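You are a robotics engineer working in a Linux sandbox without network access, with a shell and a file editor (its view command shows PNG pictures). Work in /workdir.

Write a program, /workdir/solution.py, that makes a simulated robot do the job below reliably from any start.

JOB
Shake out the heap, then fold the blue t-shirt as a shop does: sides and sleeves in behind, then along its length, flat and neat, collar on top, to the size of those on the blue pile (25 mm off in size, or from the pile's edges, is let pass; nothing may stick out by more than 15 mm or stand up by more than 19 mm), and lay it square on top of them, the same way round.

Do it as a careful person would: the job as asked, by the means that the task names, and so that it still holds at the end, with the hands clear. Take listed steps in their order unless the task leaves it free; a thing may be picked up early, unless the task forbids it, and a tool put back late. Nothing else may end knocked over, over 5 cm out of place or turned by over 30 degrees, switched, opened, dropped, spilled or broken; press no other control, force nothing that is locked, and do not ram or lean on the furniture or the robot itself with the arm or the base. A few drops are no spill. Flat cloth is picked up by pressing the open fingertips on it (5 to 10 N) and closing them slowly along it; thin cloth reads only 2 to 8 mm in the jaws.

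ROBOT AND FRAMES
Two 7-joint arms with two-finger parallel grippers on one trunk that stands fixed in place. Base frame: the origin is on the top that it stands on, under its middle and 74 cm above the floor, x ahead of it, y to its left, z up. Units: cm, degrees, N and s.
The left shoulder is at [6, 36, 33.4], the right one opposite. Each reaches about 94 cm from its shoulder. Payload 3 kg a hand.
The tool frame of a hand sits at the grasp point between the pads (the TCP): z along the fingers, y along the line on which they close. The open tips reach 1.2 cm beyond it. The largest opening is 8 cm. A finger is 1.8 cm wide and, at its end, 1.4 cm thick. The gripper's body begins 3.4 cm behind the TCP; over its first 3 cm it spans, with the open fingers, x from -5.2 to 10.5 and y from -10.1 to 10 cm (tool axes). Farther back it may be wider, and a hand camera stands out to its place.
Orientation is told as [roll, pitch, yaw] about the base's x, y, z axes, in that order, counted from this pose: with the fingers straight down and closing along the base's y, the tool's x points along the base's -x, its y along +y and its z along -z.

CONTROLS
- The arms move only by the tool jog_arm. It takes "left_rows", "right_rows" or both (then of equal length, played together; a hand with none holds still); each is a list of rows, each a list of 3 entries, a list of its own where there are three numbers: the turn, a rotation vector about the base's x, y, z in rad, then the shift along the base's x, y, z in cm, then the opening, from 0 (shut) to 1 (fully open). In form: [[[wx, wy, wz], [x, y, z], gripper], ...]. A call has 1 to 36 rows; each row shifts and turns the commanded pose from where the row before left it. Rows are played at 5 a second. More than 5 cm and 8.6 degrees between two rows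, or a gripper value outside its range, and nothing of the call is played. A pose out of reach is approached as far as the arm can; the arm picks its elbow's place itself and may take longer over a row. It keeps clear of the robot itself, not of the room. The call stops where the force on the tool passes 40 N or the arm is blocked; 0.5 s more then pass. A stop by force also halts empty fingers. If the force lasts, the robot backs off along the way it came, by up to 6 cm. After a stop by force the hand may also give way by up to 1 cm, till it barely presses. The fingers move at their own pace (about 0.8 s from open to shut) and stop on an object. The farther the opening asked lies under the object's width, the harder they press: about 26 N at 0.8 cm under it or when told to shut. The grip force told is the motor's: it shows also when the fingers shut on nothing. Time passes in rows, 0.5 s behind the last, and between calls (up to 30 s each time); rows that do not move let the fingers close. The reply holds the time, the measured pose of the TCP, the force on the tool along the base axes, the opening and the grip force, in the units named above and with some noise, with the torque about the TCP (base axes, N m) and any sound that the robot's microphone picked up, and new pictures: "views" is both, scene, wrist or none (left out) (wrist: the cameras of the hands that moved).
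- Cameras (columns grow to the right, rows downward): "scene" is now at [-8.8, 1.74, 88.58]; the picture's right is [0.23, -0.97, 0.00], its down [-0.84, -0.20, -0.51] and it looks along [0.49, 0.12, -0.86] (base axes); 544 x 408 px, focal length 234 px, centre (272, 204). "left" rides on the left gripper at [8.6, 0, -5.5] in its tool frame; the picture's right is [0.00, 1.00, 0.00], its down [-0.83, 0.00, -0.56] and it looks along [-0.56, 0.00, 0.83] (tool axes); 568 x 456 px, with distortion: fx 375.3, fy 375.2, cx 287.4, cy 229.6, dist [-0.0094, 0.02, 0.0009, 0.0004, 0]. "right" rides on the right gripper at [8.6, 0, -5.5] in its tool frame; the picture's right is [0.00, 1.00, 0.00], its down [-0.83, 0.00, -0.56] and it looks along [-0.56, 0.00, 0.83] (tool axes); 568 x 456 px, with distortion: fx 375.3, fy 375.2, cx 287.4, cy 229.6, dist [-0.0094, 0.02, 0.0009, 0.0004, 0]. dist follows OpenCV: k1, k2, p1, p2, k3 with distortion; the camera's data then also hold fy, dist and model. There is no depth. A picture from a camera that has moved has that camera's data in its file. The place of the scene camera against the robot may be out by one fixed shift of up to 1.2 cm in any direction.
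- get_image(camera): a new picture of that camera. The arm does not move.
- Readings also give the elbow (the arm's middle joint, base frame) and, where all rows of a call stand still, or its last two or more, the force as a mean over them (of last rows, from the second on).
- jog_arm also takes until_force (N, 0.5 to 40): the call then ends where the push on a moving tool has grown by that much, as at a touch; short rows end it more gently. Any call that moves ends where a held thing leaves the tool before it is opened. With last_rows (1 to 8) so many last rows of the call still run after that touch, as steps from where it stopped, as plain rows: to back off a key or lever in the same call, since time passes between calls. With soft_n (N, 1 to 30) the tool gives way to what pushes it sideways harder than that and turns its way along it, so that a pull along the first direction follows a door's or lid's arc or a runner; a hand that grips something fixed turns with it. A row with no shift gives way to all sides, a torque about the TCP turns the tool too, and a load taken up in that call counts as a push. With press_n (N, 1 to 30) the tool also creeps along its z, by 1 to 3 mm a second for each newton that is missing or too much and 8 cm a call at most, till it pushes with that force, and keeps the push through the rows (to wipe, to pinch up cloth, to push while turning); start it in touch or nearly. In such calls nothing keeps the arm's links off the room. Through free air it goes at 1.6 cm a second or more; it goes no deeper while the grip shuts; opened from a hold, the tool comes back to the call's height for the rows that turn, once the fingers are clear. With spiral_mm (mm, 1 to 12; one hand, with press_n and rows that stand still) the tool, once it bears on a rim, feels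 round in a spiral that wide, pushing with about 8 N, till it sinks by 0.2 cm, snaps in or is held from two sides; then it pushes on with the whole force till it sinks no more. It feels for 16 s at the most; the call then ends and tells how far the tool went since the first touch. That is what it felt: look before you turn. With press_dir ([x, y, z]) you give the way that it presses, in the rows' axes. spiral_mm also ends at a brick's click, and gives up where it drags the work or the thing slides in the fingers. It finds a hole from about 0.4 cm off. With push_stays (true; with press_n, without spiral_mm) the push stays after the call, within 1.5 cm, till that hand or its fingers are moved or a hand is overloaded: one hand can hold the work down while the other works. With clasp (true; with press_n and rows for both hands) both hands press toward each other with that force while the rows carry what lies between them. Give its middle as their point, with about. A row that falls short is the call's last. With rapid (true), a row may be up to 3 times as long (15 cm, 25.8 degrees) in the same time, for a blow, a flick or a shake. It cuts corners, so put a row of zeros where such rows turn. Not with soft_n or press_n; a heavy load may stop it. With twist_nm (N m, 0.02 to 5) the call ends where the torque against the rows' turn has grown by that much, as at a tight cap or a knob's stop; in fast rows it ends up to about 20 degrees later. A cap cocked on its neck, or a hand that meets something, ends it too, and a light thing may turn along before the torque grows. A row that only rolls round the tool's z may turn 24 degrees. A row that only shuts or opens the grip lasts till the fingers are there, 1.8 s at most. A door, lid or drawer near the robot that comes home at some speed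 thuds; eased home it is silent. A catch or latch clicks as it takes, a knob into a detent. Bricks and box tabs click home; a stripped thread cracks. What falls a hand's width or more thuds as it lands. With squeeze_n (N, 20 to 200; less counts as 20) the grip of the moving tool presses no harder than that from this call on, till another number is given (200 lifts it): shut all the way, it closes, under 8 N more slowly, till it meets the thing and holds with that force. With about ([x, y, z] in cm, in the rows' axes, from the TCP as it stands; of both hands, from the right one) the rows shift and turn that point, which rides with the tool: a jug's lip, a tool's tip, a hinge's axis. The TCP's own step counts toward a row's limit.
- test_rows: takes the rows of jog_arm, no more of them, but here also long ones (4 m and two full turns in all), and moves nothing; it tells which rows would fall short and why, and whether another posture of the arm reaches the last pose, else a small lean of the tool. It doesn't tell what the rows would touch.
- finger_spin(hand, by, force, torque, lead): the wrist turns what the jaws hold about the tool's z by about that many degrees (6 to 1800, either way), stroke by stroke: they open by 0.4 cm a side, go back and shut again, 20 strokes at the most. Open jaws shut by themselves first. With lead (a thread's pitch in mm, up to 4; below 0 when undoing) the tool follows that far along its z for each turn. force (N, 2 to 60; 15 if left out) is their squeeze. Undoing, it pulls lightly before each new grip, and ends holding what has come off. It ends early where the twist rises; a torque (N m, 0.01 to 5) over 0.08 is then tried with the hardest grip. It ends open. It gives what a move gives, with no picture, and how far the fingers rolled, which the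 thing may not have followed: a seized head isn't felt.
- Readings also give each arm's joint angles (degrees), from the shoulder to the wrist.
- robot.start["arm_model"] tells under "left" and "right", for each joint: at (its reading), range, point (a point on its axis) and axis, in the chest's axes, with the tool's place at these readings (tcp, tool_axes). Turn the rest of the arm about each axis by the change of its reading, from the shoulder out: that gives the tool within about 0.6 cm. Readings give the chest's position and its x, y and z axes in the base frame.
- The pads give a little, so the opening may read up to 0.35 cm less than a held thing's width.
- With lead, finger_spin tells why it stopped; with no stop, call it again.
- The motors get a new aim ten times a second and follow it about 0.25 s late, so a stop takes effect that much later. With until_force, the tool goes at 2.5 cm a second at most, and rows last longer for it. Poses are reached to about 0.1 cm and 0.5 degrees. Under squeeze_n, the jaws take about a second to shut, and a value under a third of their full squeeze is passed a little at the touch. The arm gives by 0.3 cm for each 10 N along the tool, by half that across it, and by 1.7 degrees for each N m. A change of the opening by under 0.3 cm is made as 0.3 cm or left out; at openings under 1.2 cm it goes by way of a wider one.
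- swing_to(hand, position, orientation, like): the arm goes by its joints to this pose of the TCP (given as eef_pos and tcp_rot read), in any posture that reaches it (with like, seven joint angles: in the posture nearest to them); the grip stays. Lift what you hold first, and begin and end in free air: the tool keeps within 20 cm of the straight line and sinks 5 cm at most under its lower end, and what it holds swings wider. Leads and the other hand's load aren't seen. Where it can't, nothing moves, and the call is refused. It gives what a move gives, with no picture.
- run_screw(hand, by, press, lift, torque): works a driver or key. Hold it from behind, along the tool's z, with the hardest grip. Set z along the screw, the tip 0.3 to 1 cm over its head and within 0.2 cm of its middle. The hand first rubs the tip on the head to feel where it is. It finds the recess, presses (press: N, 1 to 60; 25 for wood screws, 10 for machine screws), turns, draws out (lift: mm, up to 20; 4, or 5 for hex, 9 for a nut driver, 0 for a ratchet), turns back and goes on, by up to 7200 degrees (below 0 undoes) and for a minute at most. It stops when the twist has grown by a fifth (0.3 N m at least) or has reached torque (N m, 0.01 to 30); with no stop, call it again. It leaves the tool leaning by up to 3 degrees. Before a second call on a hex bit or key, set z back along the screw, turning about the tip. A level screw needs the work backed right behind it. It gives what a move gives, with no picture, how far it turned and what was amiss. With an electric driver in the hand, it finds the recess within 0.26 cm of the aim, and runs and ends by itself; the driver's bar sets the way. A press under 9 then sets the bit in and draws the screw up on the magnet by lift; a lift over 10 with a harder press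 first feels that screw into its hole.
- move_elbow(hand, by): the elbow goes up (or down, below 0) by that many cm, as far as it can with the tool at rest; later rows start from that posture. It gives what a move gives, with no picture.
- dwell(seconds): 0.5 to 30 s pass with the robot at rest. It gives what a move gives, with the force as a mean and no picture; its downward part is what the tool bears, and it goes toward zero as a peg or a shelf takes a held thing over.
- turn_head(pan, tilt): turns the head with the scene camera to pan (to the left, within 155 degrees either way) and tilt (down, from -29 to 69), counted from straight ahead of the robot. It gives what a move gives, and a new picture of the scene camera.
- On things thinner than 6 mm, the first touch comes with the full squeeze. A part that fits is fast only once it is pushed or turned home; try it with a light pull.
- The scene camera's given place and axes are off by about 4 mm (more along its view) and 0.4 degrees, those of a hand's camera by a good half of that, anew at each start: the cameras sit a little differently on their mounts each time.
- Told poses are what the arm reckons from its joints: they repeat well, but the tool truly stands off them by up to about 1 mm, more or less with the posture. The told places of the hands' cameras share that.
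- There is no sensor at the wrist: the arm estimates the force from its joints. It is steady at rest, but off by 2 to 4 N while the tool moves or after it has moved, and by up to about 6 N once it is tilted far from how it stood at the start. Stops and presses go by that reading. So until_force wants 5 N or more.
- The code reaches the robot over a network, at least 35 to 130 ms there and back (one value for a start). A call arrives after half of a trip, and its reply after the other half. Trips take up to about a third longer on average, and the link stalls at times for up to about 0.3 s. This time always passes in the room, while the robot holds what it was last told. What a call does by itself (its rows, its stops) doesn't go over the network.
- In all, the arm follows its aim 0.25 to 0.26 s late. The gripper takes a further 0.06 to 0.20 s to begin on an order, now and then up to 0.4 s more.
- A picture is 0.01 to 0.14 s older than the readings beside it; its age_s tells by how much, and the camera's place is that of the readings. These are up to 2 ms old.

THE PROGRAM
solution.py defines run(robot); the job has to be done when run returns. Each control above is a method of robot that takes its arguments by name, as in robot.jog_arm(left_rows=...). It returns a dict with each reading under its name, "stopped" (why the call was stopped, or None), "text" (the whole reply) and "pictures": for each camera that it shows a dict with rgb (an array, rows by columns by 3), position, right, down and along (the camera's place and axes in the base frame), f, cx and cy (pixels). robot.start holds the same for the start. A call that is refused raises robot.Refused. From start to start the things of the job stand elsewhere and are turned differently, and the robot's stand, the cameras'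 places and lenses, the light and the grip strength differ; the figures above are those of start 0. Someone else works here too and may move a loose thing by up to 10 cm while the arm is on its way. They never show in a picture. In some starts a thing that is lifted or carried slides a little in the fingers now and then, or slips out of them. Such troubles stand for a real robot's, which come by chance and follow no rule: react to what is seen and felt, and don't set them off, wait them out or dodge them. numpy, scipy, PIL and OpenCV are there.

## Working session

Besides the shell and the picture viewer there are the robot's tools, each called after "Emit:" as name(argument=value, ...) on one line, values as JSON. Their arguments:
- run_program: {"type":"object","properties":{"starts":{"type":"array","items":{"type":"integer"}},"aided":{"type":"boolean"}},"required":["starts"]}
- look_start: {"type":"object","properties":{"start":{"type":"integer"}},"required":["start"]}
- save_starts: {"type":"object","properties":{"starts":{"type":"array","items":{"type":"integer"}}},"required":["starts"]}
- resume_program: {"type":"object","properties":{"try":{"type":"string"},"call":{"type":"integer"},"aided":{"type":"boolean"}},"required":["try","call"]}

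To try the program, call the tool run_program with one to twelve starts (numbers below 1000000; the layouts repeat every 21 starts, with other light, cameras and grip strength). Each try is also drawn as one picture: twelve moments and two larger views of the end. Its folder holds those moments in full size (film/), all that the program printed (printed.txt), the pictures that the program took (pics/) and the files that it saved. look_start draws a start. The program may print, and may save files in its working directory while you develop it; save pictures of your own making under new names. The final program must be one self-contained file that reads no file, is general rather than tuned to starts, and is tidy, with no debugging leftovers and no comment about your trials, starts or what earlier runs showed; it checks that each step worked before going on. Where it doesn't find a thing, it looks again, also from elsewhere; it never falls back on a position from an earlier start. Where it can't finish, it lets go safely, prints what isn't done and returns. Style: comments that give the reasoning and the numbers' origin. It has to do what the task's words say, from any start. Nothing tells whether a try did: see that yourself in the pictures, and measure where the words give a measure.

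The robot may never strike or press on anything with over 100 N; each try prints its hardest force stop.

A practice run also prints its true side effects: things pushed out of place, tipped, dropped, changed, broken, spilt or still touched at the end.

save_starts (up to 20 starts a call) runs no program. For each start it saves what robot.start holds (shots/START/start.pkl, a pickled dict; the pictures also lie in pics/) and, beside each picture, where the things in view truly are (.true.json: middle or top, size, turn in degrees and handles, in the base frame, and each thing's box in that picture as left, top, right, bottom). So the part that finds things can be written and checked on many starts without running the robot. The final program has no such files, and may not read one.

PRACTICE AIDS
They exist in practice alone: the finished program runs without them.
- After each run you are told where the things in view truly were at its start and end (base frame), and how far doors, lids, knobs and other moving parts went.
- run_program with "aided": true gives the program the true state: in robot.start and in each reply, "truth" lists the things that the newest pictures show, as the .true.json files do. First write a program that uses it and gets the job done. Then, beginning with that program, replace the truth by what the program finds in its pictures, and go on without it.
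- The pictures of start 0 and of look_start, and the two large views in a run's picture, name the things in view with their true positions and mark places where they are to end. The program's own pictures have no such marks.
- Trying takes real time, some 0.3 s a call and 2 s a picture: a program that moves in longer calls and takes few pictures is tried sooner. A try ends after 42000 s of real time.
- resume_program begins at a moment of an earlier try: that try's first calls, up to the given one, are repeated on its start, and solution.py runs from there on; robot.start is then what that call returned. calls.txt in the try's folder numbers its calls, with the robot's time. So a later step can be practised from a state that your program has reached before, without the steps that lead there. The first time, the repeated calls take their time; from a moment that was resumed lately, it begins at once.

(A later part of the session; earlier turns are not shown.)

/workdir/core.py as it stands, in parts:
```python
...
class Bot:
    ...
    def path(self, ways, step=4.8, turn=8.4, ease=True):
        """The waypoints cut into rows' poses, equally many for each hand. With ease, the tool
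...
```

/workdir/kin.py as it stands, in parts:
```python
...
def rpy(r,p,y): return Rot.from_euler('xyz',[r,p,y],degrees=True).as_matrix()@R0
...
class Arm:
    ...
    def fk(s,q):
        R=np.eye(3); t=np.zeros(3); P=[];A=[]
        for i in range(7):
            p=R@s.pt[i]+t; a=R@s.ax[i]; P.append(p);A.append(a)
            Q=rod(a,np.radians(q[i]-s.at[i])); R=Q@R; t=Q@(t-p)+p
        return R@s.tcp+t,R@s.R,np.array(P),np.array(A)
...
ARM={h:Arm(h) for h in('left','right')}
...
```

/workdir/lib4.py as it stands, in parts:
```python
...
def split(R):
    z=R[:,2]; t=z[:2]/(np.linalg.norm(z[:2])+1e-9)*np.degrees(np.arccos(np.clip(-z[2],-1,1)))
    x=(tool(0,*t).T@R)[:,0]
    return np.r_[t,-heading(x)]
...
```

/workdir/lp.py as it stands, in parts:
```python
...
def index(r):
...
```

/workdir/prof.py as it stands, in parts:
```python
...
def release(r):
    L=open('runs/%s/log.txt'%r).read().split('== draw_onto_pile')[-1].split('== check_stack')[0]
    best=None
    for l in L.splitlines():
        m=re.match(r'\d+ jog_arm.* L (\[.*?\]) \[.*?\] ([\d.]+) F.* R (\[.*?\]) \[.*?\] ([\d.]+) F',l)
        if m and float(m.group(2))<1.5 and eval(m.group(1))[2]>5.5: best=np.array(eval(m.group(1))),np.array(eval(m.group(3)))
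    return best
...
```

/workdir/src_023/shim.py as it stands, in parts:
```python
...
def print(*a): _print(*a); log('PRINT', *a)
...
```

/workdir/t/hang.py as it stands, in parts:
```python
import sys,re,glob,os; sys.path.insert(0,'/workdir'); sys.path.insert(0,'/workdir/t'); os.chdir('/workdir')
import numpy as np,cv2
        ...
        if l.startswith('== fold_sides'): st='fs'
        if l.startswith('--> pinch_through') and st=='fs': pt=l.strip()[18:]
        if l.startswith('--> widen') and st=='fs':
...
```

```bash
cd /workdir; ls runs/023_start0 | head; grep -n "^107\|^ *107" runs/023_start0/calls.txt | cut -c1-600; cat kin.py; grep -h "arm near" runs/*/log.txt | sed -e 's/F \[[^]]*\]//g' | cut -c1-260
```

```text
calls.txt
film
film.png
log.txt
pics
pins.pkl
printed.txt
solution.py
107:107 319.6 s jog_arm
import numpy as np, pickle
from scipy.spatial.transform import Rotation as Rot
R0=np.diag([-1.,1.,-1.])
def rpy(r,p,y): return Rot.from_euler('xyz',[r,p,y],degrees=True).as_matrix()@R0
def to_rpy(R): return Rot.from_matrix(R@R0.T).as_euler('xyz',degrees=True)
S=pickle.load(open('/workdir/shots/0/start.pkl','rb'))
def rod(a,t):
    K=np.array([[0,-a[2],a[1]],[a[2],0,-a[0]],[-a[1],a[0],0]]); return np.eye(3)+np.sin(t)*K+(1-np.cos(t))*K@K
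class Arm:
    def __init__(s,h):
        m=S['arm_model'][h]; s.h=h
        s.at=np.array(m['at']); s.rng=np.array(m['range']); s.pt=np.array(m['point'])+[0,0,33.4]
        s.ax=np.array(m['axis']); s.ax/=np.linalg.norm(s.ax,axis=1)[:,None]
        s.tcp=np.array(m['tcp'])+[0,0,33.4]; s.R=np.array(m['tool_axes']).T
    def fk(s,q):
        R=np.eye(3); t=np.zeros(3); P=[];A=[]
        for i in range(7):
            p=R@s.pt[i]+t; a=R@s.ax[i]; P.append(p);A.append(a)
            Q=rod(a,np.radians(q[i]-s.at[i])); R=Q@R; t=Q@(t-p)+p
        return R@s.tcp+t,R@s.R,np.array(P),np.array(A)
    def ik(s,q,p,R,it=30,null=0.0):
        q=np.array(q,float)
        for _ in range(it):
            x,Q,P,A=s.fk(q)
            e=np.r_[(p-x)/100,Rot.from_matrix(R@Q.T).as_rotvec()*0.3]
            if np.linalg.norm(e)<1e-4 and not null: break
            J=np.vstack([np.cross(A,(x-P)/100).T,A.T*0.3])
            Ji=J.T@np.linalg.inv(J@J.T+1e-4*np.eye(6))
            d=Ji@e
            if null: d+=(np.eye(7)-Ji@J)@(np.radians(np.array([0,0,0,120,0,60,0])-q))*null
            d*=min(1,0.2/np.abs(d).max())
            q=np.clip(q+np.degrees(d),s.rng[:,0],s.rng[:,1])
        x,Q,P,A=s.fk(q)
        return q,np.linalg.norm(p-x),np.degrees(Rot.from_matrix(R@Q.T).magnitude()),P
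    def go(s,q,p,R,null=0.0):
        x,Q,_,_=s.fk(q); p=np.array(p,float); w=Rot.from_matrix(R@Q.T).as_rotvec()
        n=int(max(np.linalg.norm(p-x)/4,np.linalg.norm(w)/0.12))+1
        for k in range(1,n+1):
            q,e,er,P=s.ik(q,x+(p-x)*k/n,Rot.from_rotvec(w*k/n).as_matrix()@Q,it=8 if k<n else 40,null=null)
        return q,e,er,P
ARM={h:Arm(h) for h in('left','right')}
if __name__=='__main__':
    np.set_printoptions(precision=1,suppress=True,linewidth=200)
    a=ARM['left']; print(a.fk([12.9, -39.5, 14.7, 116.1, -21.1, 49.2, 35.0])[0])
    for null in (0,0.05):
        q=a.at
        for p,o in [([45,55,45],(0,34,0)),([48,12,40],(0,34,0)),([45,10,20],(0,0,0)),([45,10,4.6],(0,0,0)),([45,10,40],(0,0,0)),([45,15,75],(0,-60,0))]:
            q,e,er,P=a.go(q,p,rpy(*o),null); print(q,round(e,2),P[3])
        b=ARM['right']; q=b.at
        for p,o in [([48,0,45],(0,34,0)),([45,-30,45],(0,0,0)),([37.86,-32.37,44.91],(8.8,-23.9,30.3))]:
            q,e,er,P=b.go(q,p,rpy(*o),null); print(q,round(e,2),P[3])
51 jog_arm t=89.1 real=1 L [34.37, 28.92, 16.65] [13, 8, -89] 0.0  E [-15, 12, 29] R [32.61, 9.8, 33.03] [6, -15, 89] 0.0  E [3, -29, 65] stopped in row 1 (left hand): the arm was blocked (arm near the robot's body); the commanded pose is now the measured one
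pre {'right': 21.6, 'left': 35.4} stopped in row 1 (left hand): the arm was blocked (arm near the robot's body); the commanded pose is now the measured one time: 89.1
52 jog_arm t=89.9 real=1 L [34.37, 28.92, 16.64] [13, 8, -89] 0.0  E [-15, 11, 29] R [32.6, 9.8, 33.02] [6, -15, 89] 0.0  E [3, -29, 65] stopped in row 1 (left hand): the arm was blocked (arm near the robot's body); the commanded pose is now the measured one
G 28 28 0 {'right': 19.4, 'left': 32.8} stopped in row 1 (left hand): the arm was blocked (arm near the robot's body); the commanded pose is now the measured one time: 89.9
53 jog_arm t=90.7 real=1 L [34.37, 28.92, 16.64] [13, 8, -89] 0.0  E [-15, 11, 29] R [32.6, 9.8, 33.03] [6, -15, 89] 0.0  E [3, -29, 65] stopped in row 1 (left hand): the arm was blocked (arm near the robot's body); the commanded pose is now the measured one
pre {'right': 21.6, 'left': 35.4} stopped in row 1 (left hand): the arm was blocked (arm near the robot's body); the commanded pose is now the measured one time: 90.7
54 jog_arm t=91.4 real=1 L [34.37, 28.92, 16.64] [13, 8, -89] 0.0  E [-15, 11, 29] R [32.61, 9.8, 33.03] [6, -15, 89] 0.0  E [3, -29, 65] stopped in row 1 (left hand): the arm was blocked (arm near the robot's body); the commanded pose is now the measured one
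G 28 28 -35 {'right': 19.4, 'left': 32.8} stopped in row 1 (left hand): the arm was blocked (arm near the robot's body); the commanded pose is now the measured one time: 91.4
55 jog_arm t=92.1 real=1 L [34.37, 28.92, 16.64] [13, 8, -89] 0.0  E [-15, 11, 29] R [32.61, 9.8, 33.03] [6, -15, 89] 0.0  E [3, -29, 65] stopped in row 1 (left hand): the arm was blocked (arm near the robot's body); the commanded pose is now the measured one
pre {'right': 21.6, 'left': 35.4} stopped in row 1 (left hand): the arm was blocked (arm near the robot's body); the commanded pose is now the measured one time: 92.1
56 jog_arm t=92.9 real=1 L [34.37, 28.92, 16.63] [13, 8, -89] 0.0  E [-15, 11, 29] R [32.6, 9.8, 33.02] [6, -15, 89] 0.0  E [3, -29, 65] stopped in row 1 (left hand): the arm was blocked (arm near the other arm); the commanded pose is now the measured one
G 28 24 0 {'right': 20.7, 'left': 33.8} stopped in row 1 (left hand): the arm was blocked (arm near the other arm); the commanded pose is now the measured one time: 92.9
57 jog_arm t=93.7 real=1 L [34.37, 28.92, 16.64] [13, 8, -89] 0.0  E [-15, 11, 29] R [32.61, 9.8, 33.03] [6, -15, 89] 0.0  E [3, -29, 65] stopped in row 1 (left hand): the arm was blocked (arm near the robot's body); the commanded pose is now the measured one
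pre {'right': 21.6, 'left': 35.4} stopped in row 1 (left hand): the arm was blocked (arm near the robot's body); the commanded pose is now the measured one time: 93.7
58 jog_arm t=94.5 real=1 L [34.37, 28.92, 16.63] [13, 8, -89] 0.0  E [-15, 12, 29] R [32.6, 9.8, 33.02] [6, -15, 89] 0.0  E [3, -29, 65] stopped in row 1 (left hand): the arm was blocked (arm near the robot's body); the commanded pose is now the measured one
G 28 24 -35 {'right': 20.7, 'left': 33.8} stopped in row 1 (left hand): the arm was blocked (arm near the robot's body); the commanded pose is now the measured one time: 94.5
59 jog_arm t=95.2 real=1 L [34.37, 28.92, 16.64] [13, 8, -89] 0.0  E [-15, 12, 29] R [32.6, 9.8, 33.02] [6, -15, 89] 0.0  E [3, -29, 65] stopped in row 1 (left hand): the arm was blocked (arm near the robot's body); the commanded pose is now the measured one
pre {'right': 21.6, 'left': 35.4} stopped in row 1 (left hand): the arm was blocked (arm near the robot's body); the commanded pose is now the measured one time: 95.2
61 jog_arm t=97.0 real=1 L [34.4, 29.02, 16.72] [13, 8, -89] 0.0  E [-15, 11, 29] R [32.6, 9.8, 33.02] [6, -15, 89] 0.0  E [3, -29, 65] stopped in row 1 (left hand): the arm was blocked (arm near the robot's body); the commanded pose is now the measured one
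pre {'right': 21.6, 'left': 35.3} stopped in row 1 (left hand): the arm was blocked (arm near the robot's body); the commanded pose is now the measured one time: 97.0
62 jog_arm t=97.8 real=1 L [34.4, 29.02, 16.72] [13, 8, -89] 0.0  E [-15, 11, 29] R [32.59, 9.8, 33.02] [6, -15, 89] 0.0  E [3, -29, 65] stopped in row 1 (left hand): the arm was blocked (arm near the robot's body); the commanded pose is now the measured one
G 28 20 -35 {'right': 22.7, 'left': 35.1} stopped in row 1 (left hand): the arm was blocked (arm near the robot's body); the commanded pose is now the measured one time: 97.8
63 jog_arm t=98.5 real=1 L [34.39, 29.02, 16.72] [13, 8, -89] 0.0  E [-15, 11, 29] R [32.6, 9.8, 33.02] [6, -15, 89] 0.0  E [3, -29, 65] stopped in row 1 (left hand): the arm was blocked (arm near the robot's body); the commanded pose is now the measured one
G end 28 {'right': 36.3, 'left': 31.7} stopped in row 1 (left hand): the arm was blocked (arm near the robot's body); the commanded pose is now the measured one time: 98.5
64 jog_arm t=99.3 real=1 L [34.4, 29.02, 16.71] [13, 8, -89] 0.0  E [-15, 11, 29] R [32.59, 9.8, 33.01] [6, -15, 89] 0.0  E [3, -29, 65] stopped in row 1 (left hand): the arm was blocked (arm near the robot's body); the commanded pose is now the measured one
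pre {'right': 26.9, 'left': 39.6} stopped in row 1 (left hand): the arm was blocked (arm near the robot's body); the commanded pose is now the measured one time: 99.3
65 jog_arm t=100.1 real=1 L [34.4, 29.02, 16.71] [13, 8, -89] 0.0  E [-15, 11, 29] R [32.59, 9.8, 33.01] [6, -15, 89] 0.0  E [3, -29, 65] stopped in row 1 (left hand): the arm was blocked (arm near the robot's body); the commanded pose is now the measured one
G 34 28 0 {'right': 25.1, 'left': 37.3} stopped in row 1 (left hand): the arm was blocked (arm near the robot's body); the commanded pose is now the measured one time: 100.1
66 jog_arm t=100.8 real=1 L [34.39, 29.02, 16.72] [13, 8, -89] 0.0  E [-15, 11, 29] R [32.6, 9.8, 33.01] [6, -15, 89] 0.0  E [3, -29, 65] stopped in row 1 (left hand): the arm was blocked (arm near the robot's body); the commanded pose is now the measured one
pre {'right': 26.9, 'left': 39.6} stopped in row 1 (left hand): the arm was blocked (arm near the robot's body); the commanded pose is now the measured one time: 100.8
67 jog_arm t=101.5 real=1 L [34.39, 29.02, 16.72] [13, 8, -89] 0.0  E [-15, 11, 29] R [32.6, 9.8, 33.01] [6, -15, 89] 0.0  E [3, -29, 65] stopped in row 1 (left hand): the arm was blocked (arm near the robot's body); the commanded pose is now the measured one
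G 34 28 -35 {'right': 25.1, 'left': 37.3} stopped in row 1 (left hand): the arm was blocked (arm near the robot's body); the commanded pose is now the measured one time: 101.5
68 jog_arm t=102.2 real=1 L [34.39, 29.02, 16.72] [13, 8, -89] 0.0  E [-15, 11, 29] R [32.6, 9.8, 33.01] [6, -15, 89] 0.0  E [3, -29, 65] stopped in row 1 (left hand): the arm was blocked (arm near the robot's body); the commanded pose is now the measured one
pre {'right': 26.9, 'left': 39.6} stopped in row 1 (left hand): the arm was blocked (arm near the robot's body); the commanded pose is now the measured one time: 102.2
70 jog_arm t=103.8 real=1 L [34.39, 29.02, 16.72] [13, 8, -89] 0.0  E [-15, 11, 29] R [32.6, 9.8, 33.01] [6, -15, 89] 0.0  E [3, -29, 65] stopped in row 1 (left hand): the arm was blocked (arm near the robot's body); the commanded pose is now the measured one
pre {'right': 26.9, 'left': 39.6} stopped in row 1 (left hand): the arm was blocked (arm near the robot's body); the commanded pose is now the measured one time: 103.8
71 jog_arm t=104.5 real=1 L [34.39, 29.02, 16.72] [13, 8, -89] 0.0  E [-15, 11, 29] R [32.6, 9.8, 33.01] [6, -15, 89] 0.0  E [3, -29, 65] stopped in row 1 (left hand): the arm was blocked (arm near the robot's body); the commanded pose is now the measured one
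G 34 24 -35 {'right': 26.2, 'left': 38.2} stopped in row 1 (left hand): the arm was blocked (arm near the robot's body); the commanded pose is now the measured one time: 104.5
72 jog_arm t=105.2 real=1 L [34.39, 29.02, 16.72] [13, 8, -89] 0.0  E [-15, 11, 29] R [32.6, 9.8, 33.01] [6, -15, 89] 0.0  E [3, -29, 65] stopped in row 1 (left hand): the arm was blocked (arm near the robot's body); the commanded pose is now the measured one
pre {'right': 26.9, 'left': 39.6} stopped in row 1 (left hand): the arm was blocked (arm near the robot's body); the commanded pose is now the measured one time: 105.2
74 jog_arm t=106.8 real=1 L [34.4, 29.11, 16.83] [13, 8, -89] 0.0  E [-15, 11, 29] R [32.6, 9.8, 33.01] [6, -15, 89] 0.0  E [3, -29, 65] stopped in row 1 (left hand): the arm was blocked (arm near the robot's body); the commanded pose is now the measured one
pre {'right': 26.9, 'left': 39.5} stopped in row 1 (left hand): the arm was blocked (arm near the robot's body); the commanded pose is now the measured one time: 106.8
75 jog_arm t=107.5 real=1 L [34.4, 29.11, 16.83] [13, 8, -89] 0.0  E [-15, 11, 29] R [32.6, 9.8, 33.01] [6, -15, 89] 0.0  E [3, -29, 65] stopped in row 1 (left hand): the arm was blocked (arm near the robot's body); the commanded pose is now the measured one
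G 34 20 -35 {'right': 27.7, 'left': 39.4} stopped in row 1 (left hand): the arm was blocked (arm near the robot's body); the commanded pose is now the measured one time: 107.5
76 jog_arm t=108.2 real=1 L [34.4, 29.11, 16.83] [13, 8, -89] 0.0  E [-15, 11, 29] R [32.6, 9.8, 33.01] [6, -15, 89] 0.0  E [3, -29, 65] stopped in row 1 (left hand): the arm was blocked (arm near the robot's body); the commanded pose is now the measured one
G end 34 {'right': 39.7, 'left': 36.4} stopped in row 1 (left hand): the arm was blocked (arm near the robot's body); the commanded pose is now the measured one time: 108.2
77 jog_arm t=108.9 real=1 L [34.4, 29.11, 16.83] [13, 8, -89] 0.0  E [-15, 11, 29] R [32.6, 9.8, 33.01] [6, -15, 89] 0.0  E [3, -29, 65] stopped in row 1 (left hand): the arm was blocked (arm near the robot's body); the commanded pose is now the measured one
pre {'right': 32.4, 'left': 44.2} stopped in row 1 (left hand): the arm was blocked (arm near the robot's body); the commanded pose is now the measured one time: 108.9
78 jog_arm t=109.7 real=1 L [34.4, 29.11, 16.82] [13, 8, -89] 0.0  E [-15, 11, 29] R [32.59, 9.8, 33.01] [6, -15, 89] 0.0  E [3, -29, 65] stopped in row 1 (left hand): the arm was blocked (arm near the robot's body); the commanded pose is now the measured one
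G 40 28 0 {'right': 31.0, 'left': 42.2} stopped in row 1 (left hand): the arm was blocked (arm near the robot's body); the commanded pose is now the measured one time: 109.7
79 jog_arm t=110.5 real=1 L [34.4, 29.12, 16.82] [13, 8, -89] 0.0  E [-15, 11, 29] R [32.59, 9.8, 33.01] [6, -15, 89] 0.0  E [3, -29, 65] stopped in row 1 (left hand): the arm was blocked (arm near the robot's body); the commanded pose is now the measured one
pre {'right': 32.4, 'left': 44.2} stopped in row 1 (left hand): the arm was blocked (arm near the robot's body); the commanded pose is now the measured one time: 110.5
80 jog_arm t=111.2 real=1 L [34.4, 29.12, 16.83] [13, 8, -89] 0.0  E [-15, 11, 29] R [32.59, 9.8, 33.01] [6, -15, 89] 0.0  E [3, -29, 65] stopped in row 1 (left hand): the arm was blocked (arm near the robot's body); the commanded pose is now the measured one
G 40 28 -35 {'right': 31.0, 'left': 42.1} stopped in row 1 (left hand): the arm was blocked (arm near the robot's body); the commanded pose is now the measured one time: 111.2
81 jog_arm t=111.9 real=1 L [34.4, 29.11, 16.83] [13, 8, -89] 0.0  E [-15, 11, 29] R [32.59, 9.8, 33.01] [6, -15, 89] 0.0  E [3, -29, 65] stopped in row 1 (left hand): the arm was blocked (arm near the robot's body); the commanded pose is now the measured one
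pre {'right': 32.4, 'left': 44.2} stopped in row 1 (left hand): the arm was blocked (arm near the robot's body); the commanded pose is now the measured one time: 111.9
83 jog_arm t=113.5 real=1 L [34.4, 29.11, 16.83] [13, 8, -89] 0.0  E [-15, 11, 29] R [32.59, 9.8, 33.01] [6, -15, 89] 0.0  E [3, -29, 65] stopped in row 1 (left hand): the arm was blocked (arm near the robot's body); the commanded pose is now the measured one
pre {'right': 32.4, 'left': 44.2} stopped in row 1 (left hand): the arm was blocked (arm near the robot's body); the commanded pose is now the measured one time: 113.5
84 jog_arm t=114.2 real=1 L [34.4, 29.11, 16.83] [13, 8, -89] 0.0  E [-15, 11, 29] R [32.59, 9.8, 33.01] [6, -15, 89] 0.0  E [3, -29, 65] stopped in row 1 (left hand): the arm was blocked (arm near the robot's body); the commanded pose is now the measured one
G 40 24 -35 {'right': 31.8, 'left': 42.9} stopped in row 1 (left hand): the arm was blocked (arm near the robot's body); the commanded pose is now the measured one time: 114.2
85 jog_arm t=115.0 real=1 L [34.4, 29.12, 16.82] [13, 8, -89] 0.0  E [-15, 11, 29] R [32.59, 9.8, 33.01] [6, -15, 89] 0.0  E [3, -29, 65] stopped in row 1 (left hand): the arm was blocked (arm near the robot's body); the commanded pose is now the measured one
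pre {'right': 32.4, 'left': 44.2} stopped in row 1 (left hand): the arm was blocked (arm near the robot's body); the commanded pose is now the measured one time: 115.0
87 jog_arm t=116.6 real=1 L [34.39, 29.12, 16.82] [13, 8, -89] 0.0  E [-15, 11, 29] R [32.59, 9.8, 33.01] [6, -15, 89] 0.0  E [3, -29, 65] stopped in row 1 (left hand): the arm was blocked (arm near the robot's body); the commanded pose is now the measured one
pre {'right': 32.4, 'left': 44.2} stopped in row 1 (left hand): the arm was blocked (arm near the robot's body); the commanded pose is now the measured one time: 116.6
88 jog_arm t=117.4 real=1 L [34.4, 29.12, 16.82] [13, 8, -89] 0.0  E [-15, 11, 29] R [32.59, 9.8, 33.0] [6, -15, 89] 0.0  E [3, -29, 65] stopped in row 1 (left hand): the arm was blocked (arm near the robot's body); the commanded pose is now the measured one
G 40 20 -35 {'right': 33.1, 'left': 44.1} stopped in row 1 (left hand): the arm was blocked (arm near the robot's body); the commanded pose is now the measured one time: 117.4
90 jog_arm t=119.9 real=1 L [34.4, 29.12, 16.82] [13, 8, -89] 0.0  E [-15, 11, 29] R [32.58, 9.8, 33.03] [6, -15, 89] 0.0  E [7, -31, 66] stopped in row 1 (left hand): the arm was blocked (arm near the robot's body); the commanded pose is now the measured one
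G end 40 {'right': 43.6, 'left': 41.4} stopped in row 1 (left hand): the arm was blocked (arm near the robot's body); the commanded pose is now the measured one time: 119.9
22 jog_arm t=72.0 real=52 L [52.3, -7.9, 51.03] [-12, 4, -16] 0.38  E [24, 31, 60] R [29.66, -14.87, 51.09] [-9, 19, 13] 0.53  E [-4, -34, 64] stopped in row 13 (left hand): the arm was blocked (arm near the other arm); the commanded pose is now the measured o
25 jog_arm t=77.8 real=1 L [47.51, -4.99, 52.14] [-11, -1, -13] 4.59  E [25, 39, 60] R [34.07, -10.8, 52.77] [-7, 20, 11] 3.15  E [2, -33, 66] stopped in row 1 (left hand): the arm was blocked (arm near the other arm); the commanded pose is now the measured on
77 jog_arm t=235.7 real=48 L [46.39, 34.73, 8.83] [-15, -12, 180] 4.0  E [20, 34, 63] R [21.77, 33.95, 10.44] [-13, 5, 177] 4.03  E [19, -12, 51] stopped in row 4 (left hand): the arm was blocked (arm near the other arm); the commanded pose is now the measured
PRINT Attempt 1 failed: stopped in row 4 (left hand): the arm was blocked (arm near the other arm); the commanded pose is now the measured one
77 jog_arm t=223.2 real=52 L [46.77, 36.52, 11.65] [-15, -11, -179] 4.02  E [18, 34, 64] R [22.16, 36.88, 12.01] [-15, 5, 179] 3.98  E [19, -11, 50] stopped in row 5 (left hand): the arm was blocked (arm near the other arm); the commanded pose is now the measu
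PRINT Attempt 1 failed: stopped in row 5 (left hand): the arm was blocked (arm near the other arm); the commanded pose is now the measured one
78 jog_arm t=232.8 real=51 L [46.01, 38.23, 12.89] [-15, -11, -176] 4.05  E [16, 35, 64] R [22.41, 37.47, 13.21] [-15, 5, -178] 4.05  E [19, -11, 50] stopped in row 5 (left hand): the arm was blocked (arm near the other arm); the commanded pose is now the meas
PRINT Attempt 1 failed: stopped in row 5 (left hand): the arm was blocked (arm near the other arm); the commanded pose is now the measured one
81 jog_arm t=236.4 real=1 L [45.88, 38.26, 13.52] [-15, -11, -176] 8.0  E [16, 35, 65] R [22.43, 37.38, 13.72] [-15, 5, -178] 8.0  E [19, -11, 50] stopped in row 2 (left hand): the arm was blocked (arm near the other arm); the commanded pose is now the measure
87 jog_arm t=278.1 real=17 L [47.13, 34.14, 9.75] [-13, -12, -179] 7.98  E [20, 34, 63] R [20.95, 32.66, 11.34] [-11, 5, 179] 7.98  E [18, -12, 52] stopped in row 1 (left hand): the arm was blocked (arm near the other arm); the commanded pose is now the measur
107 jog_arm t=319.6 real=147 L [54.43, 33.17, 17.91] [-4, -12, -176] 0.58  E [19, 36, 63] R [29.39, 31.7, 17.84] [-4, 5, -177] 0.99  E [19, -14, 54] stopped in row 13 (left hand): the arm was blocked (arm near the other arm); the commanded pose is now the meas
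PRINT Attempt 1 failed: stopped in row 13 (left hand): the arm was blocked (arm near the other arm); the commanded pose is now the measured one
```

```bash
cd /workdir; cat > t/block.py <<'E'
import sys,re,glob,os; sys.path.insert(0,'/workdir'); os.chdir('/workdir')
import numpy as np
from kin import *
from scipy.optimize import least_squares
np.set_printoptions(precision=1,suppress=True,linewidth=200)
def solve(h,p,r,e):
    a=ARM[h]; R=rpy(*r); best=None
    for q7 in (-120,0,120):
      for q1 in (0,50):
        def f(q):
            x,Q,P,A=a.fk(q); return np.r_[x-p,30*Rot.from_matrix(R@Q.T).as_rotvec(),0.3*(P[3]-e)]
        s=least_squares(f,np.clip([q1*(-1 if h=='right' else 1),20,0,90,0,60,q7],a.rng[:,0]+1,a.rng[:,1]-1),bounds=a.rng.T)
        c=s.cost+1e-5*(s.x[2]**2+s.x[4]**2)
        if best is None or c<best[0]: best=c,s.x
    return best[1]
def sd(a,b,c,d):
    t=np.linspace(0,1,21)[:,None]; return np.linalg.norm((a+(b-a)*t)[:,None]-(c+(d-c)*t)[None],axis=2).min()
def links(h,q):
    p,R,P,_=ARM[h].fk(q); z=R[:,2]; y=R[:,1]; x=R[:,0]
    return {'upper':(P[1],P[3]),'fore':(P[3],P[4]),'wrist':(P[4],P[6]),'hand':(P[6],p-z*10),'body':(p-z*7-y*7.5,p-z*7+y*7.5),'cam':(p-z*7,p-z*6+x*8.6),'base':(P[0]*[1,1,0],P[0])}
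def gaps(q,n=4):
    L,R=links('left',q['left']),links('right',q['right'])
    return [(round(float(d),1),i,j) for d,i,j in sorted((sd(*L[i],*R[j]),i,j) for i in L for j in R)[:n]]
def parse(l):
    v=[np.array(eval(x),float) for x in re.findall(r'\[[^\]]*\]',l)[:8]]
    return {'left':solve('left',v[0],v[1],v[3]),'right':solve('right',v[4],v[5],v[7])}
if __name__=='__main__':
  seen=set()
  for f in sorted(glob.glob('runs/0[12]*/log.txt')):
    for l in open(f):
        if 'near the other arm' in l and re.match(r'\d+ jog',l) and f not in seen:
            seen.add(f); q=parse(l); print(f,gaps(q,6)); print('   ',q, ARM['right'].fk(q['right'])[2][4:], ARM['left'].fk(q['left'])[2][3:5])
E
python3 t/block.py 2>&1 | cut -c1-300
```

```text
runs/018_start0/log.txt [(15.2, 'base', 'body'), (15.4, 'base', 'hand'), (15.4, 'base', 'wrist'), (15.5, 'base', 'cam'), (17.5, 'wrist', 'cam'), (18.1, 'body', 'cam')]
    {'left': array([  12. ,   11. ,   -6.6,  145.7,  -20.5,   38.5, -158.4]), 'right': array([ 54.5,  44.4,  25.5,  96.5, -36.4,  32.8, -77. ])} [[21.5 20.9 28.8]
 [21.5 20.9 28.8]
 [20.8 31.7 20.2]] [[20.  34.  62.9]
 [42.7 32.5 30.9]]
runs/018_start2/log.txt [(15.4, 'base', 'hand'), (15.4, 'base', 'wrist'), (15.5, 'base', 'body'), (15.6, 'base', 'cam'), (17.8, 'wrist', 'cam'), (17.9, 'body', 'cam')]
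    {'left': array([  23.5,    6.8,  -20.1,  146.3,  -18.2,   40.8, -161.9]), 'right': array([ 55.6,  46.9,  25.9,  90.4, -34.7,  34.1, -81.2])} [[21.7 23.1 29.8]
 [21.7 23.1 29.8]
 [21.3 34.3 21.7]] [[17.6 34.  63.9]
 [42.6 33.7 33.5]]
runs/018_start7/log.txt [(15.7, 'base', 'hand'), (15.7, 'base', 'wrist'), (15.8, 'base', 'body'), (15.9, 'base', 'cam'), (16.9, 'body', 'cam'), (16.9, 'cam', 'cam')]
    {'left': array([  24.4,    3.9,  -23.4,  147.5,  -18.6,   42.7, -161.3]), 'right': array([ 55.4,  46.7,  26.5,  88.9, -32.8,  35.4, -86.1])} [[21.9 23.6 30.9]
 [21.9 23.6 30.9]
 [21.7 34.8 22.9]] [[16.2 35.  64.4]
 [42.  35.3 34.8]]
runs/018_start9/log.txt [(14.3, 'base', 'body'), (15.0, 'base', 'hand'), (15.0, 'base', 'wrist'), (15.1, 'base', 'cam'), (18.9, 'wrist', 'cam'), (19.1, 'upper', 'wrist')]
    {'left': array([  11.9,   10.3,   -6.2,  144.5,  -16.4,   39.8, -160.7]), 'right': array([ 56. ,  41.3,  24.1,  99.2, -32.3,  33.9, -80.8])} [[20.5 20.2 30. ]
 [20.5 20.2 30. ]
 [20.1 30.8 21.1]] [[19.6 34.  63. ]
 [43.4 32.2 31.8]]
runs/023_start0/log.txt [(18.5, 'wrist', 'cam'), (18.5, 'body', 'cam'), (18.5, 'cam', 'cam'), (19.4, 'hand', 'cam'), (20.2, 'fore', 'cam'), (20.5, 'fore', 'wrist')]
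    {'left': array([  -7.4,    8.8,   11.5,  130.1,   -5. ,   53.9, -168.9]), 'right': array([ 52.7,  38.3,  23. ,  90.5, -22.6,  49.8, -98.7])} [[26.8 21.4 37.7]
 [26.8 21.4 37.7]
 [28.5 30.9 27.8]] [[18.9 36.  63.4]
 [50.3 33.1 40. ]]
```

```bash
cd /workdir; cat > t/block2.py <<'E'
import sys; sys.path.insert(0,'/workdir/t')
from block import *
import core
def table(q):
    L,R=links('left',q['left']),links('right',q['right'])
    return {(i,j):sd(*L[i],*R[j]) for i in L for j in R}
K=[('fore','wrist'),('fore','fore'),('fore','cam'),('upper','wrist'),('upper','fore'),('wrist','cam'),('hand','cam'),('hand','hand'),('wrist','wrist'),('wrist','hand'),('base','wrist')]
print(K)
for f in sorted(glob.glob('runs/02[123]*/log.txt')):
    T=open(f).read()
    if '== draw_onto_pile' not in T: continue
    seg=T[T.rindex('== draw_onto_pile'):]; seg=seg[seg.index('--> pinch_through'):] if '--> pinch_through' in seg else ''
    J=[l for l in seg.split('\n') if re.match(r'\d+ jog',l)]
    if len(J)<3 or 'forced' in seg[:3000]: continue
    q=parse(J[0]); v=[np.array(eval(x),float) for x in re.findall(r'\[[^\]]*\]',J[1])[:8]]
    end={'left':(v[0],rpy(*v[1])),'right':(v[4],rpy(*v[5]))}
    blocked='stopped' in J[1]
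    out=[]
    start={h:ARM[h].fk(q[h])[:2] for h in q}
    way=[(19/36.4,24,0),(29.5/36.4,17,5),(1,7.7,15)] if not blocked else [(19/28,24,0),(1,17.9,4)]
    prev=(0,24,0); E=way[-1]
    for w in way:
        for t in np.linspace(0,1,6)[1:]:
            s,z,lean=np.add(prev,t*np.subtract(w,prev))
            for h in q:
                p=start[h][0]+(end[h][0]-start[h][0])*s; p[2]=z
                R=Rot.from_rotvec(Rot.from_matrix(end[h][1]@start[h][1].T).as_rotvec()*lean/E[2]).as_matrix()@start[h][1]
                q[h]=ARM[h].ik(q[h],p,R)[0]
            tb=table(q); out.append([tb[k] for k in K])
        prev=w
    print(f[5:-8].ljust(12),'B' if blocked else ' ',np.min(out,0),ARM['left'].fk(q['left'])[2][3],v[3])
E
python3 t/block2.py 2>&1 | cut -c1-250
```

```text
[('fore', 'wrist'), ('fore', 'fore'), ('fore', 'cam'), ('upper', 'wrist'), ('upper', 'fore'), ('wrist', 'cam'), ('hand', 'cam'), ('hand', 'hand'), ('wrist', 'wrist'), ('wrist', 'hand'), ('base', 'wrist')]
021_start12    [19.8 19.9 19.4 23.2 23.5 17.5 18.2 26.9 23.5 24.  22.5] [24.8 33.4 60. ] [24. 33. 60.]
021_start14    [19.  19.3 18.3 24.3 24.6 15.7 16.2 24.9 21.8 22.2 23.5] [24.2 35.  60.5] [24. 35. 60.]
021_start19    [19.4 19.4 19.6 22.5 22.9 17.8 18.7 27.3 23.5 24.3 22.3] [24.9 34.9 60.1] [25. 35. 60.]
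021_start20    [19.8 20.  19.  25.  25.7 16.8 17.5 26.1 22.8 23.4 23.6] [24.9 35.6 60. ] [25. 35. 60.]
021_start3     [18.8 18.9 18.4 24.4 24.7 15.9 16.6 25.2 21.8 22.5 23.9] [24.6 35.4 60.2] [25. 35. 60.]
022_start23    [19.7 19.7 20.6 21.8 22.3 19.8 20.8 29.5 25.2 26.3 21.2] [25.4 33.3 59.5] [25. 33. 60.]
022_start25    [20.1 20.3 19.9 22.6 23.  18.3 19.2 27.8 24.3 24.8 22.2] [25.2 38.  59.8] [25. 37. 60.]
022_start26    [20.6 20.6 20.3 22.4 22.8 19.  19.9 28.6 25.1 25.6 21.6] [25.2 33.7 59.7] [25. 34. 60.]
022_start28    [19.5 19.5 20.9 21.  21.2 20.4 21.6 30.3 25.7 26.9 21.3] [25.8 33.3 59.2] [26. 33. 59.]
022_start30    [19.4 19.5 20.3 21.6 22.4 19.2 20.1 28.8 24.4 25.8 21.3] [25.6 40.6 59.1] [25. 32. 60.]
022_start32    [20.8 21.  20.  24.2 24.6 18.3 19.1 27.7 24.5 24.9 23.2] [25.6 35.7 59.5] [26. 36. 60.]
022_start36    [20.2 20.4 19.9 23.2 23.4 18.5 19.4 28.  24.6 25.  22.9] [25.6 34.2 59.5] [25. 34. 60.]
022_start37    [18.9 19.  19.8 22.3 22.8 18.4 19.2 27.9 23.6 24.9 22.4] [25.2 41.8 59.2] [25. 37. 60.]
022_start39    [20.1 20.1 19.9 23.1 23.5 18.4 19.1 27.8 24.3 24.9 22.3] [25.2 33.8 59.8] [25. 34. 60.]
023_start0   B [20.7 21.1 20.1 22.7 23.3 18.5 19.4 28.  24.8 25.1 23.1] [19.1 38.3 63.3] [19. 36. 63.]
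023_start25    [19.7 19.8 19.4 23.3 23.7 17.5 18.3 26.9 23.4 24.  22.4] [24.6 33.6 60.1] [24. 33. 60.]
023_start29    [19.7 19.9 19.2 23.5 23.8 17.1 17.7 26.3 23.2 23.6 22.9] [24.8 36.3 60.1] [25. 36. 60.]
023_start3     [19.2 19.2 19.1 23.8 24.2 17.1 17.9 26.5 22.8 23.6 23.3] [24.9 33.4 59.9] [25. 33. 60.]
023_start31    [18.8 18.8 19.1 22.4 22.6 17.2 18.  26.6 23.  23.7 22.7] [24.9 34.1 60. ] [25. 34. 60.]
023_start34    [18.9 18.9 19.4 22.4 22.7 17.5 18.3 27.  23.1 24.  22.5] [24.9 36.2 60.1] [25. 36. 60.]
023_start37    [19.3 19.5 18.6 23.7 24.2 16.3 16.8 25.4 22.3 22.8 22.6] [24.1 33.7 60.5] [24. 33. 61.]
```

```bash
cd /workdir; python3 - <<'E'
import sys; sys.path.insert(0,'t')
from block import *
print(ARM['left'].rng.T, ARM['right'].rng.T)
for f in sorted(glob.glob('runs/02[123]*/log.txt')):
    T=open(f).read()
    if '== draw_onto_pile' not in T: continue
    seg=T[T.rindex('== draw_onto_pile'):]; seg=seg[seg.index('--> pinch_through'):] if '--> pinch_through' in seg else ''
    J=[l for l in seg.split('\n') if re.match(r'\d+ jog',l)]
    if len(J)<3: continue
    print(f[5:-8].ljust(12),*[parse(j)['left'].round().astype(int) for j in J[:4]])
E
grep -E "^10[6-8] " runs/023_start0/log.txt; cat runs/023_start0/printed.txt | tail -20 | cut -c1-400
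```

```text
[[-164.  -99. -164.    6. -164.  -33. -209.]
 [ 164.   99.  164.  174.  164.  179.  119.]] [[-164.  -99. -164.    6. -164.  -33. -209.]
 [ 164.   99.  164.  174.  164.  179.  119.]]
021_start12  [  27   18    8  107    5   65 -147] [  15   21  -12  132  -16   41 -163] [  10    8   -9  133  -17   52 -166] [  -6    2   -7  127  -20   61 -182]
021_start14  [  20   17   17  109    2   64 -145] [   4   19   -2  134  -21   41 -160] [  -4    7    6  135  -19   53 -164] [ -62    0   49  129  -20   61 -182]
021_start19  [  20   17   16  109    2   64 -147] [   4   21   -2  132  -22   42 -163] [  -3    9    4  132  -20   53 -167] [  -5    2   -8  127  -20   60 -185]
021_start20  [  17   21   19  104    0   66 -143] [   4   21   -1  132  -20   43 -159] [  -4    9    6  132  -19   54 -162] [  -9    2   -4  127  -20   62 -180]
021_start3   [  19   18   16  108    2   65 -146] [   5   20   -5  133  -19   42 -162] [   0    8    0  133  -18   53 -166] [   7    2  -22  127  -19   61 -183]
022_start23  [  28   18    6  106    5   65 -149] [  14   22  -13  130  -15   42 -167] [   9   11   -8  130  -16   53 -168] [  -2    4  -12  124  -19   61 -184]
022_start25  [   7   20   28  107   -3   65 -144] [  -5   21    4  131  -24   43 -160] [   1   10   -2  131  -18   53 -167] [   4    4  -20  125  -18   61 -184]
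022_start26  [  27   19    6  105    6   66 -147] [  10   22  -10  131  -16   42 -164] [  12   10  -13  131  -15   53 -168] [   4    4  -19  125  -18   61 -183]
022_start28  [  28   18    6  107    5   65 -151] [  14   23  -13  129  -15   42 -169] [   9   12   -8  129  -17   53 -170] [   1    5  -15  123  -19   61 -187]
022_start30  [  -6   21   48  111  -10   65 -141] [  17   22  -13  131  -16   40 -169] [  16   10  -13  131  -17   51 -172] [ -21    2   10  127  -21   60 -186]
022_start32  [  17   22   18  102    1   67 -144] [  -1   22    2  129  -21   44 -159] [  -1   11    2  129  -17   55 -164] [  -3    5  -11  123  -18   63 -181]
022_start36  [  25   21    6  103    5   67 -147] [  11   22  -12  130  -14   42 -165] [  12   11  -14  129  -14   54 -168] [   5    6  -22  123  -17   62 -183]
022_start37  [  -9   21   47  111   -9   65 -141] [  -5   22    4  131  -26   42 -163] [   1   10   -2  131  -20   52 -170] [ -22    4    7  125  -21   60 -187]
022_start39  [  27   19    6  105    5   66 -148] [  10   22  -10  131  -16   42 -164] [  12   10  -13  131  -15   53 -168] [   5    4  -20  125  -18   61 -183]
023_start0   [  -9   23   43  107   -9   66 -139] [  -7    9   11  130   -5   54 -169] [   8    6   -3  134   -2   53 -171] [ -11    6   15  134   -5   53 -169]
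023_start12  [  19   21   14  103    2   66 -143] [  19   21   14  103    3   66 -144] [  19   18   16  114    3   58 -142] [  19   18   16  114    3   58 -142]
023_start25  [  27   18    8  107    5   65 -147] [  15   21  -13  133  -15   41 -165] [  10    8   -8  133  -16   53 -167] [  -2    2  -12  127  -19   61 -182]
023_start29  [  15   18   19  108    1   64 -145] [   0   20    0  132  -21   42 -160] [   1    9   -2  132  -18   53 -166] [   4    3  -20  126  -19   61 -183]
023_start3   [  28   18    8  107    5   65 -148] [  14   21  -12  132  -15   41 -165] [   9    9   -8  132  -16   53 -167] [  -6    3   -7  126  -19   61 -182]
023_start31  [  27   16    6  110    5   64 -150] [  11   21  -12  132  -16   40 -166] [  14    9  -16  132  -16   52 -170] [  12    4  -28  126  -18   60 -186]
023_start34  [  15   17   20  110    1   64 -147] [   0   21    0  132  -23   41 -163] [   1    9   -1  132  -19   52 -168] [   3    3  -19  126  -19   60 -186]
023_start37  [  27   17    7  109    6   64 -146] [  16   19  -14  135  -16   41 -163] [  13    7  -13  135  -17   53 -165] [  21    0  -35  129  -20   61 -181]
106 jog_arm t=315.8 real=99 L [55.95, 4.92, 24.04] [0, -12, -177] 0.58 F [-1.3, 0.8, 0.5] E [25, 33, 60] R [30.88, 3.71, 23.97] [0, 5, -177] 0.99 F [1.4, 0.9, -3.3] E [7, -31, 66] 
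107 jog_arm t=319.6 real=147 L [54.43, 33.17, 17.91] [-4, -12, -176] 0.58 F [-0.2, 3.1, 1.4] E [19, 36, 63] R [29.39, 31.7, 17.84] [-4, 5, -177] 0.99 F [0.9, 3.0, -0.8] E [19, -14, 54] stopped in row 13 (left hand): the arm was blocked (arm near the other arm); the commanded pose is now the measured one
108 jog_arm t=321.5 real=73 L [52.51, 33.09, 17.95] [-4, -12, -176] 0.58 F [1.6, 0.8, 0.8] E [17, 35, 64] R [27.47, 31.65, 17.92] [-4, 5, -177] 0.99 F [1.6, 1.2, -1.4] E [18, -14, 54] 
FORCE ['check_stack']
  7 t=18 pick_up right 
 44 t=143 fold_line {'left': array([42. , 18.5]), 'right': array([ 35. , -35.8])} 
 49 t=155 pinch_through {'left': 0, 'right': 0} [0.38, 0.2]
flare 1.75
flare 0.5
 58 t=183 see_strip (Rect(42.0 -20.4 a=90.6 35.5x26.0), array([-3.1, -0. ])) top_z 4.7
 67 t=212 pinch_through {'left': 0, 'right': 1} [0.7, 0.49]
 74 t=228 see_packet Rect(41.4 0.9 a=95.9 0.0x27.9) top_z 5.6
100 t=297 see_packet Rect(41.4 1.0 a=96.5 0.0x27.9) top_z 5.6
105 t=314 pinch_through {'left': 0, 'right': 0} [0.61, 0.99]
Attempt 1 failed: stopped in row 13 (left hand): the arm was blocked (arm near the other arm); the commanded pose is now the measured one
155 t=447 return_pile  ('top_z 14.2', False)
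160 t=464 pick_up right 
CAP
```

```bash
cd /workdir; python3 - <<'E'
import re,glob
for f in sorted(glob.glob('runs/0[12]*/log.txt')):
    T=open(f).read()
    if '== draw_onto_pile' not in T or f<'runs/019': continue
    seg=T[T.rindex('== draw_onto_pile'):]; seg=seg[seg.index('--> pinch_through'):] if '--> pinch_through' in seg else ''
    J=[l for l in seg.split('\n') if re.match(r'\d+ jog',l)]
    if len(J)<4: continue
    t=[float(re.search(r't=([\d.]+)',j)[1]) for j in J[:4]]
    print(f[5:-8].ljust(12),[round(b-a,1) for a,b in zip(t,t[1:])],[re.findall(r'E (\[.*?\])',j) for j in J[:2]], re.findall(r'[LR] (\[.*?\])',J[1]))
E
```

```text
020_start0   [3.6, 3.2, 1.1] [['[28, 33, 58]', '[10, -29, 65]'], ['[25, 41, 59]', '[22, -10, 45]']] ['[54.23, 37.42, 7.83]', '[29.3, 36.7, 7.67]']
020_start11  [3.7, 3.0, 1.8] [['[22, 26, 60]', '[7, -30, 66]'], ['[24, 32, 60]', '[22, -10, 46]']] ['[52.53, 34.26, 7.71]', '[27.81, 36.22, 7.77]']
020_start12  [3.7, 2.8, 1.7] [['[25, 28, 59]', '[10, -29, 65]'], ['[26, 36, 60]', '[21, -9, 45]']] ['[54.97, 38.32, 7.7]', '[28.93, 38.16, 7.66]']
020_start14  [3.5, 2.1, 1.2] [['[22, 27, 60]', '[10, -29, 65]'], ['[24, 33, 60]', '[22, -10, 45]']] ['[52.87, 37.11, 7.69]', '[29.16, 37.52, 7.74]']
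020_start15  [3.3, 2.2, 1.7] [['[24, 28, 60]', '[12, -28, 65]'], ['[25, 36, 60]', '[22, -9, 44]']] ['[53.89, 38.75, 7.73]', '[30.34, 38.48, 7.74]']
020_start17  [4.0, 2.3, 1.8] [['[27, 34, 58]', '[11, -28, 65]'], ['[25, 37, 60]', '[19, -8, 44]']] ['[54.71, 39.94, 7.77]', '[28.45, 40.02, 7.89]']
020_start19  [3.6, 2.6, 1.2] [['[25, 33, 60]', '[10, -29, 65]'], ['[24, 40, 61]', '[21, -10, 45]']] ['[50.91, 38.6, 7.72]', '[27.53, 37.88, 7.66]']
020_start20  [3.4, 2.0, 1.8] [['[24, 27, 59]', '[12, -28, 64]'], ['[26, 34, 59]', '[21, -9, 45]']] ['[55.4, 38.25, 7.69]', '[31.92, 37.91, 7.87]']
020_start3   [3.4, 2.0, 1.2] [['[23, 28, 60]', '[13, -28, 64]'], ['[24, 35, 60]', '[22, -9, 42]']] ['[52.86, 39.19, 7.75]', '[31.35, 39.34, 7.67]']
020_start6   [3.5, 2.0, 1.7] [['[22, 26, 60]', '[7, -30, 65]'], ['[24, 32, 60]', '[21, -10, 47]']] ['[53.04, 33.74, 7.79]', '[28.49, 35.67, 7.82]']
021_start12  [3.8, 6.4, 1.8] [['[21, 27, 61]', '[5, -34, 66]'], ['[24, 33, 60]', '[20, -9, 46]']] ['[53.42, 37.22, 7.82]', '[29.44, 37.09, 7.7]']
021_start14  [3.8, 6.4, 1.8] [['[21, 28, 61]', '[5, -34, 66]'], ['[24, 35, 60]', '[20, -9, 46]']] ['[52.3, 36.77, 7.74]', '[30.36, 36.84, 7.77]']
021_start19  [3.8, 6.4, 1.8] [['[21, 28, 61]', '[4, -34, 66]'], ['[25, 35, 60]', '[20, -9, 45]']] ['[53.69, 37.29, 7.77]', '[29.33, 38.27, 7.7]']
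021_start20  [3.8, 2.0, 1.7] [['[23, 28, 60]', '[3, -33, 66]'], ['[25, 35, 60]', '[23, -11, 46]']] ['[53.41, 36.8, 7.78]', '[30.21, 36.03, 7.77]']
021_start3   [3.8, 2.8, 1.9] [['[22, 28, 61]', '[5, -32, 66]'], ['[25, 35, 60]', '[21, -9, 44]']] ['[53.02, 38.4, 7.86]', '[30.81, 38.02, 7.72]']
022_start23  [3.8, 2.0, 1.7] [['[21, 27, 61]', '[2, -33, 66]'], ['[25, 33, 60]', '[22, -9, 44]']] ['[54.79, 37.91, 7.77]', '[28.13, 38.48, 7.77]']
022_start25  [3.8, 6.4, 1.7] [['[23, 30, 61]', '[5, -33, 66]'], ['[25, 37, 60]', '[20, -9, 44]']] ['[54.07, 39.07, 7.75]', '[29.22, 38.85, 7.76]']
022_start26  [3.8, 2.0, 1.8] [['[22, 27, 61]', '[5, -33, 66]'], ['[25, 34, 60]', '[20, -9, 46]']] ['[54.12, 38.95, 7.69]', '[28.37, 37.72, 7.65]']
022_start28  [3.9, 6.6, 1.0] [['[21, 27, 61]', '[3, -33, 66]'], ['[26, 33, 59]', '[20, -8, 44]']] ['[55.63, 38.31, 7.81]', '[28.37, 39.49, 7.72]']
022_start30  [6.1, 2.0, 1.7] [['[23, 32, 61]', '[2, -33, 66]'], ['[25, 32, 60]', '[21, -9, 44]']] ['[54.51, 35.55, 7.77]', '[28.76, 38.8, 7.77]']
022_start32  [3.8, 1.8, 1.8] [['[24, 28, 60]', '[5, -33, 66]'], ['[26, 36, 60]', '[21, -10, 46]']] ['[54.68, 37.89, 7.78]', '[29.85, 36.42, 7.65]']
022_start36  [3.8, 2.0, 1.7] [['[23, 27, 60]', '[6, -32, 66]'], ['[25, 34, 60]', '[21, -9, 45]']] ['[54.74, 39.87, 7.76]', '[29.63, 38.28, 7.77]']
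022_start37  [6.5, 2.0, 1.9] [['[23, 33, 61]', '[3, -31, 66]'], ['[25, 37, 60]', '[20, -8, 42]']] ['[54.48, 39.27, 7.65]', '[29.57, 40.63, 7.78]']
022_start39  [3.8, 1.9, 1.8] [['[22, 27, 61]', '[5, -32, 66]'], ['[25, 34, 60]', '[21, -9, 45]']] ['[54.07, 38.98, 7.66]', '[29.06, 37.84, 7.67]']
023_start0   [3.8, 1.9, 1.4] [['[25, 33, 60]', '[7, -31, 66]'], ['[19, 36, 63]', '[19, -14, 54]']] ['[54.43, 33.17, 17.91]', '[29.39, 31.7, 17.84]']
023_start12  [1.6, 1.0, 1.3] [['[23, 28, 60]', '[5, -33, 66]'], ['[23, 28, 60]', '[5, -33, 66]']] ['[56.5, 2.32, 23.96]', '[32.24, 0.42, 23.99]']
023_start25  [3.8, 2.0, 1.7] [['[21, 27, 61]', '[4, -34, 66]'], ['[24, 33, 60]', '[20, -9, 46]']] ['[53.21, 37.18, 7.85]', '[29.22, 37.11, 7.78]']
023_start29  [4.0, 2.0, 1.1] [['[22, 29, 61]', '[6, -32, 66]'], ['[25, 36, 60]', '[20, -9, 45]']] ['[53.32, 38.97, 7.89]', '[29.76, 38.19, 7.61]']
023_start3   [3.9, 2.2, 1.9] [['[21, 27, 61]', '[4, -33, 66]'], ['[25, 33, 60]', '[22, -10, 45]']] ['[53.7, 37.29, 7.78]', '[30.16, 37.39, 7.78]']
023_start31  [3.9, 2.6, 1.2] [['[20, 28, 62]', '[6, -32, 66]'], ['[25, 34, 60]', '[20, -8, 43]']] ['[53.56, 39.8, 7.67]', '[29.85, 39.73, 7.76]']
023_start34  [3.8, 2.0, 1.2] [['[21, 29, 61]', '[5, -32, 66]'], ['[25, 36, 60]', '[20, -8, 43]']] ['[53.6, 38.91, 7.72]', '[29.59, 39.62, 7.73]']
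023_start37  [3.9, 2.0, 1.7] [['[21, 27, 61]', '[5, -33, 66]'], ['[24, 33, 61]', '[20, -9, 46]']] ['[51.95, 37.93, 7.84]', '[29.31, 37.24, 7.64]']
```

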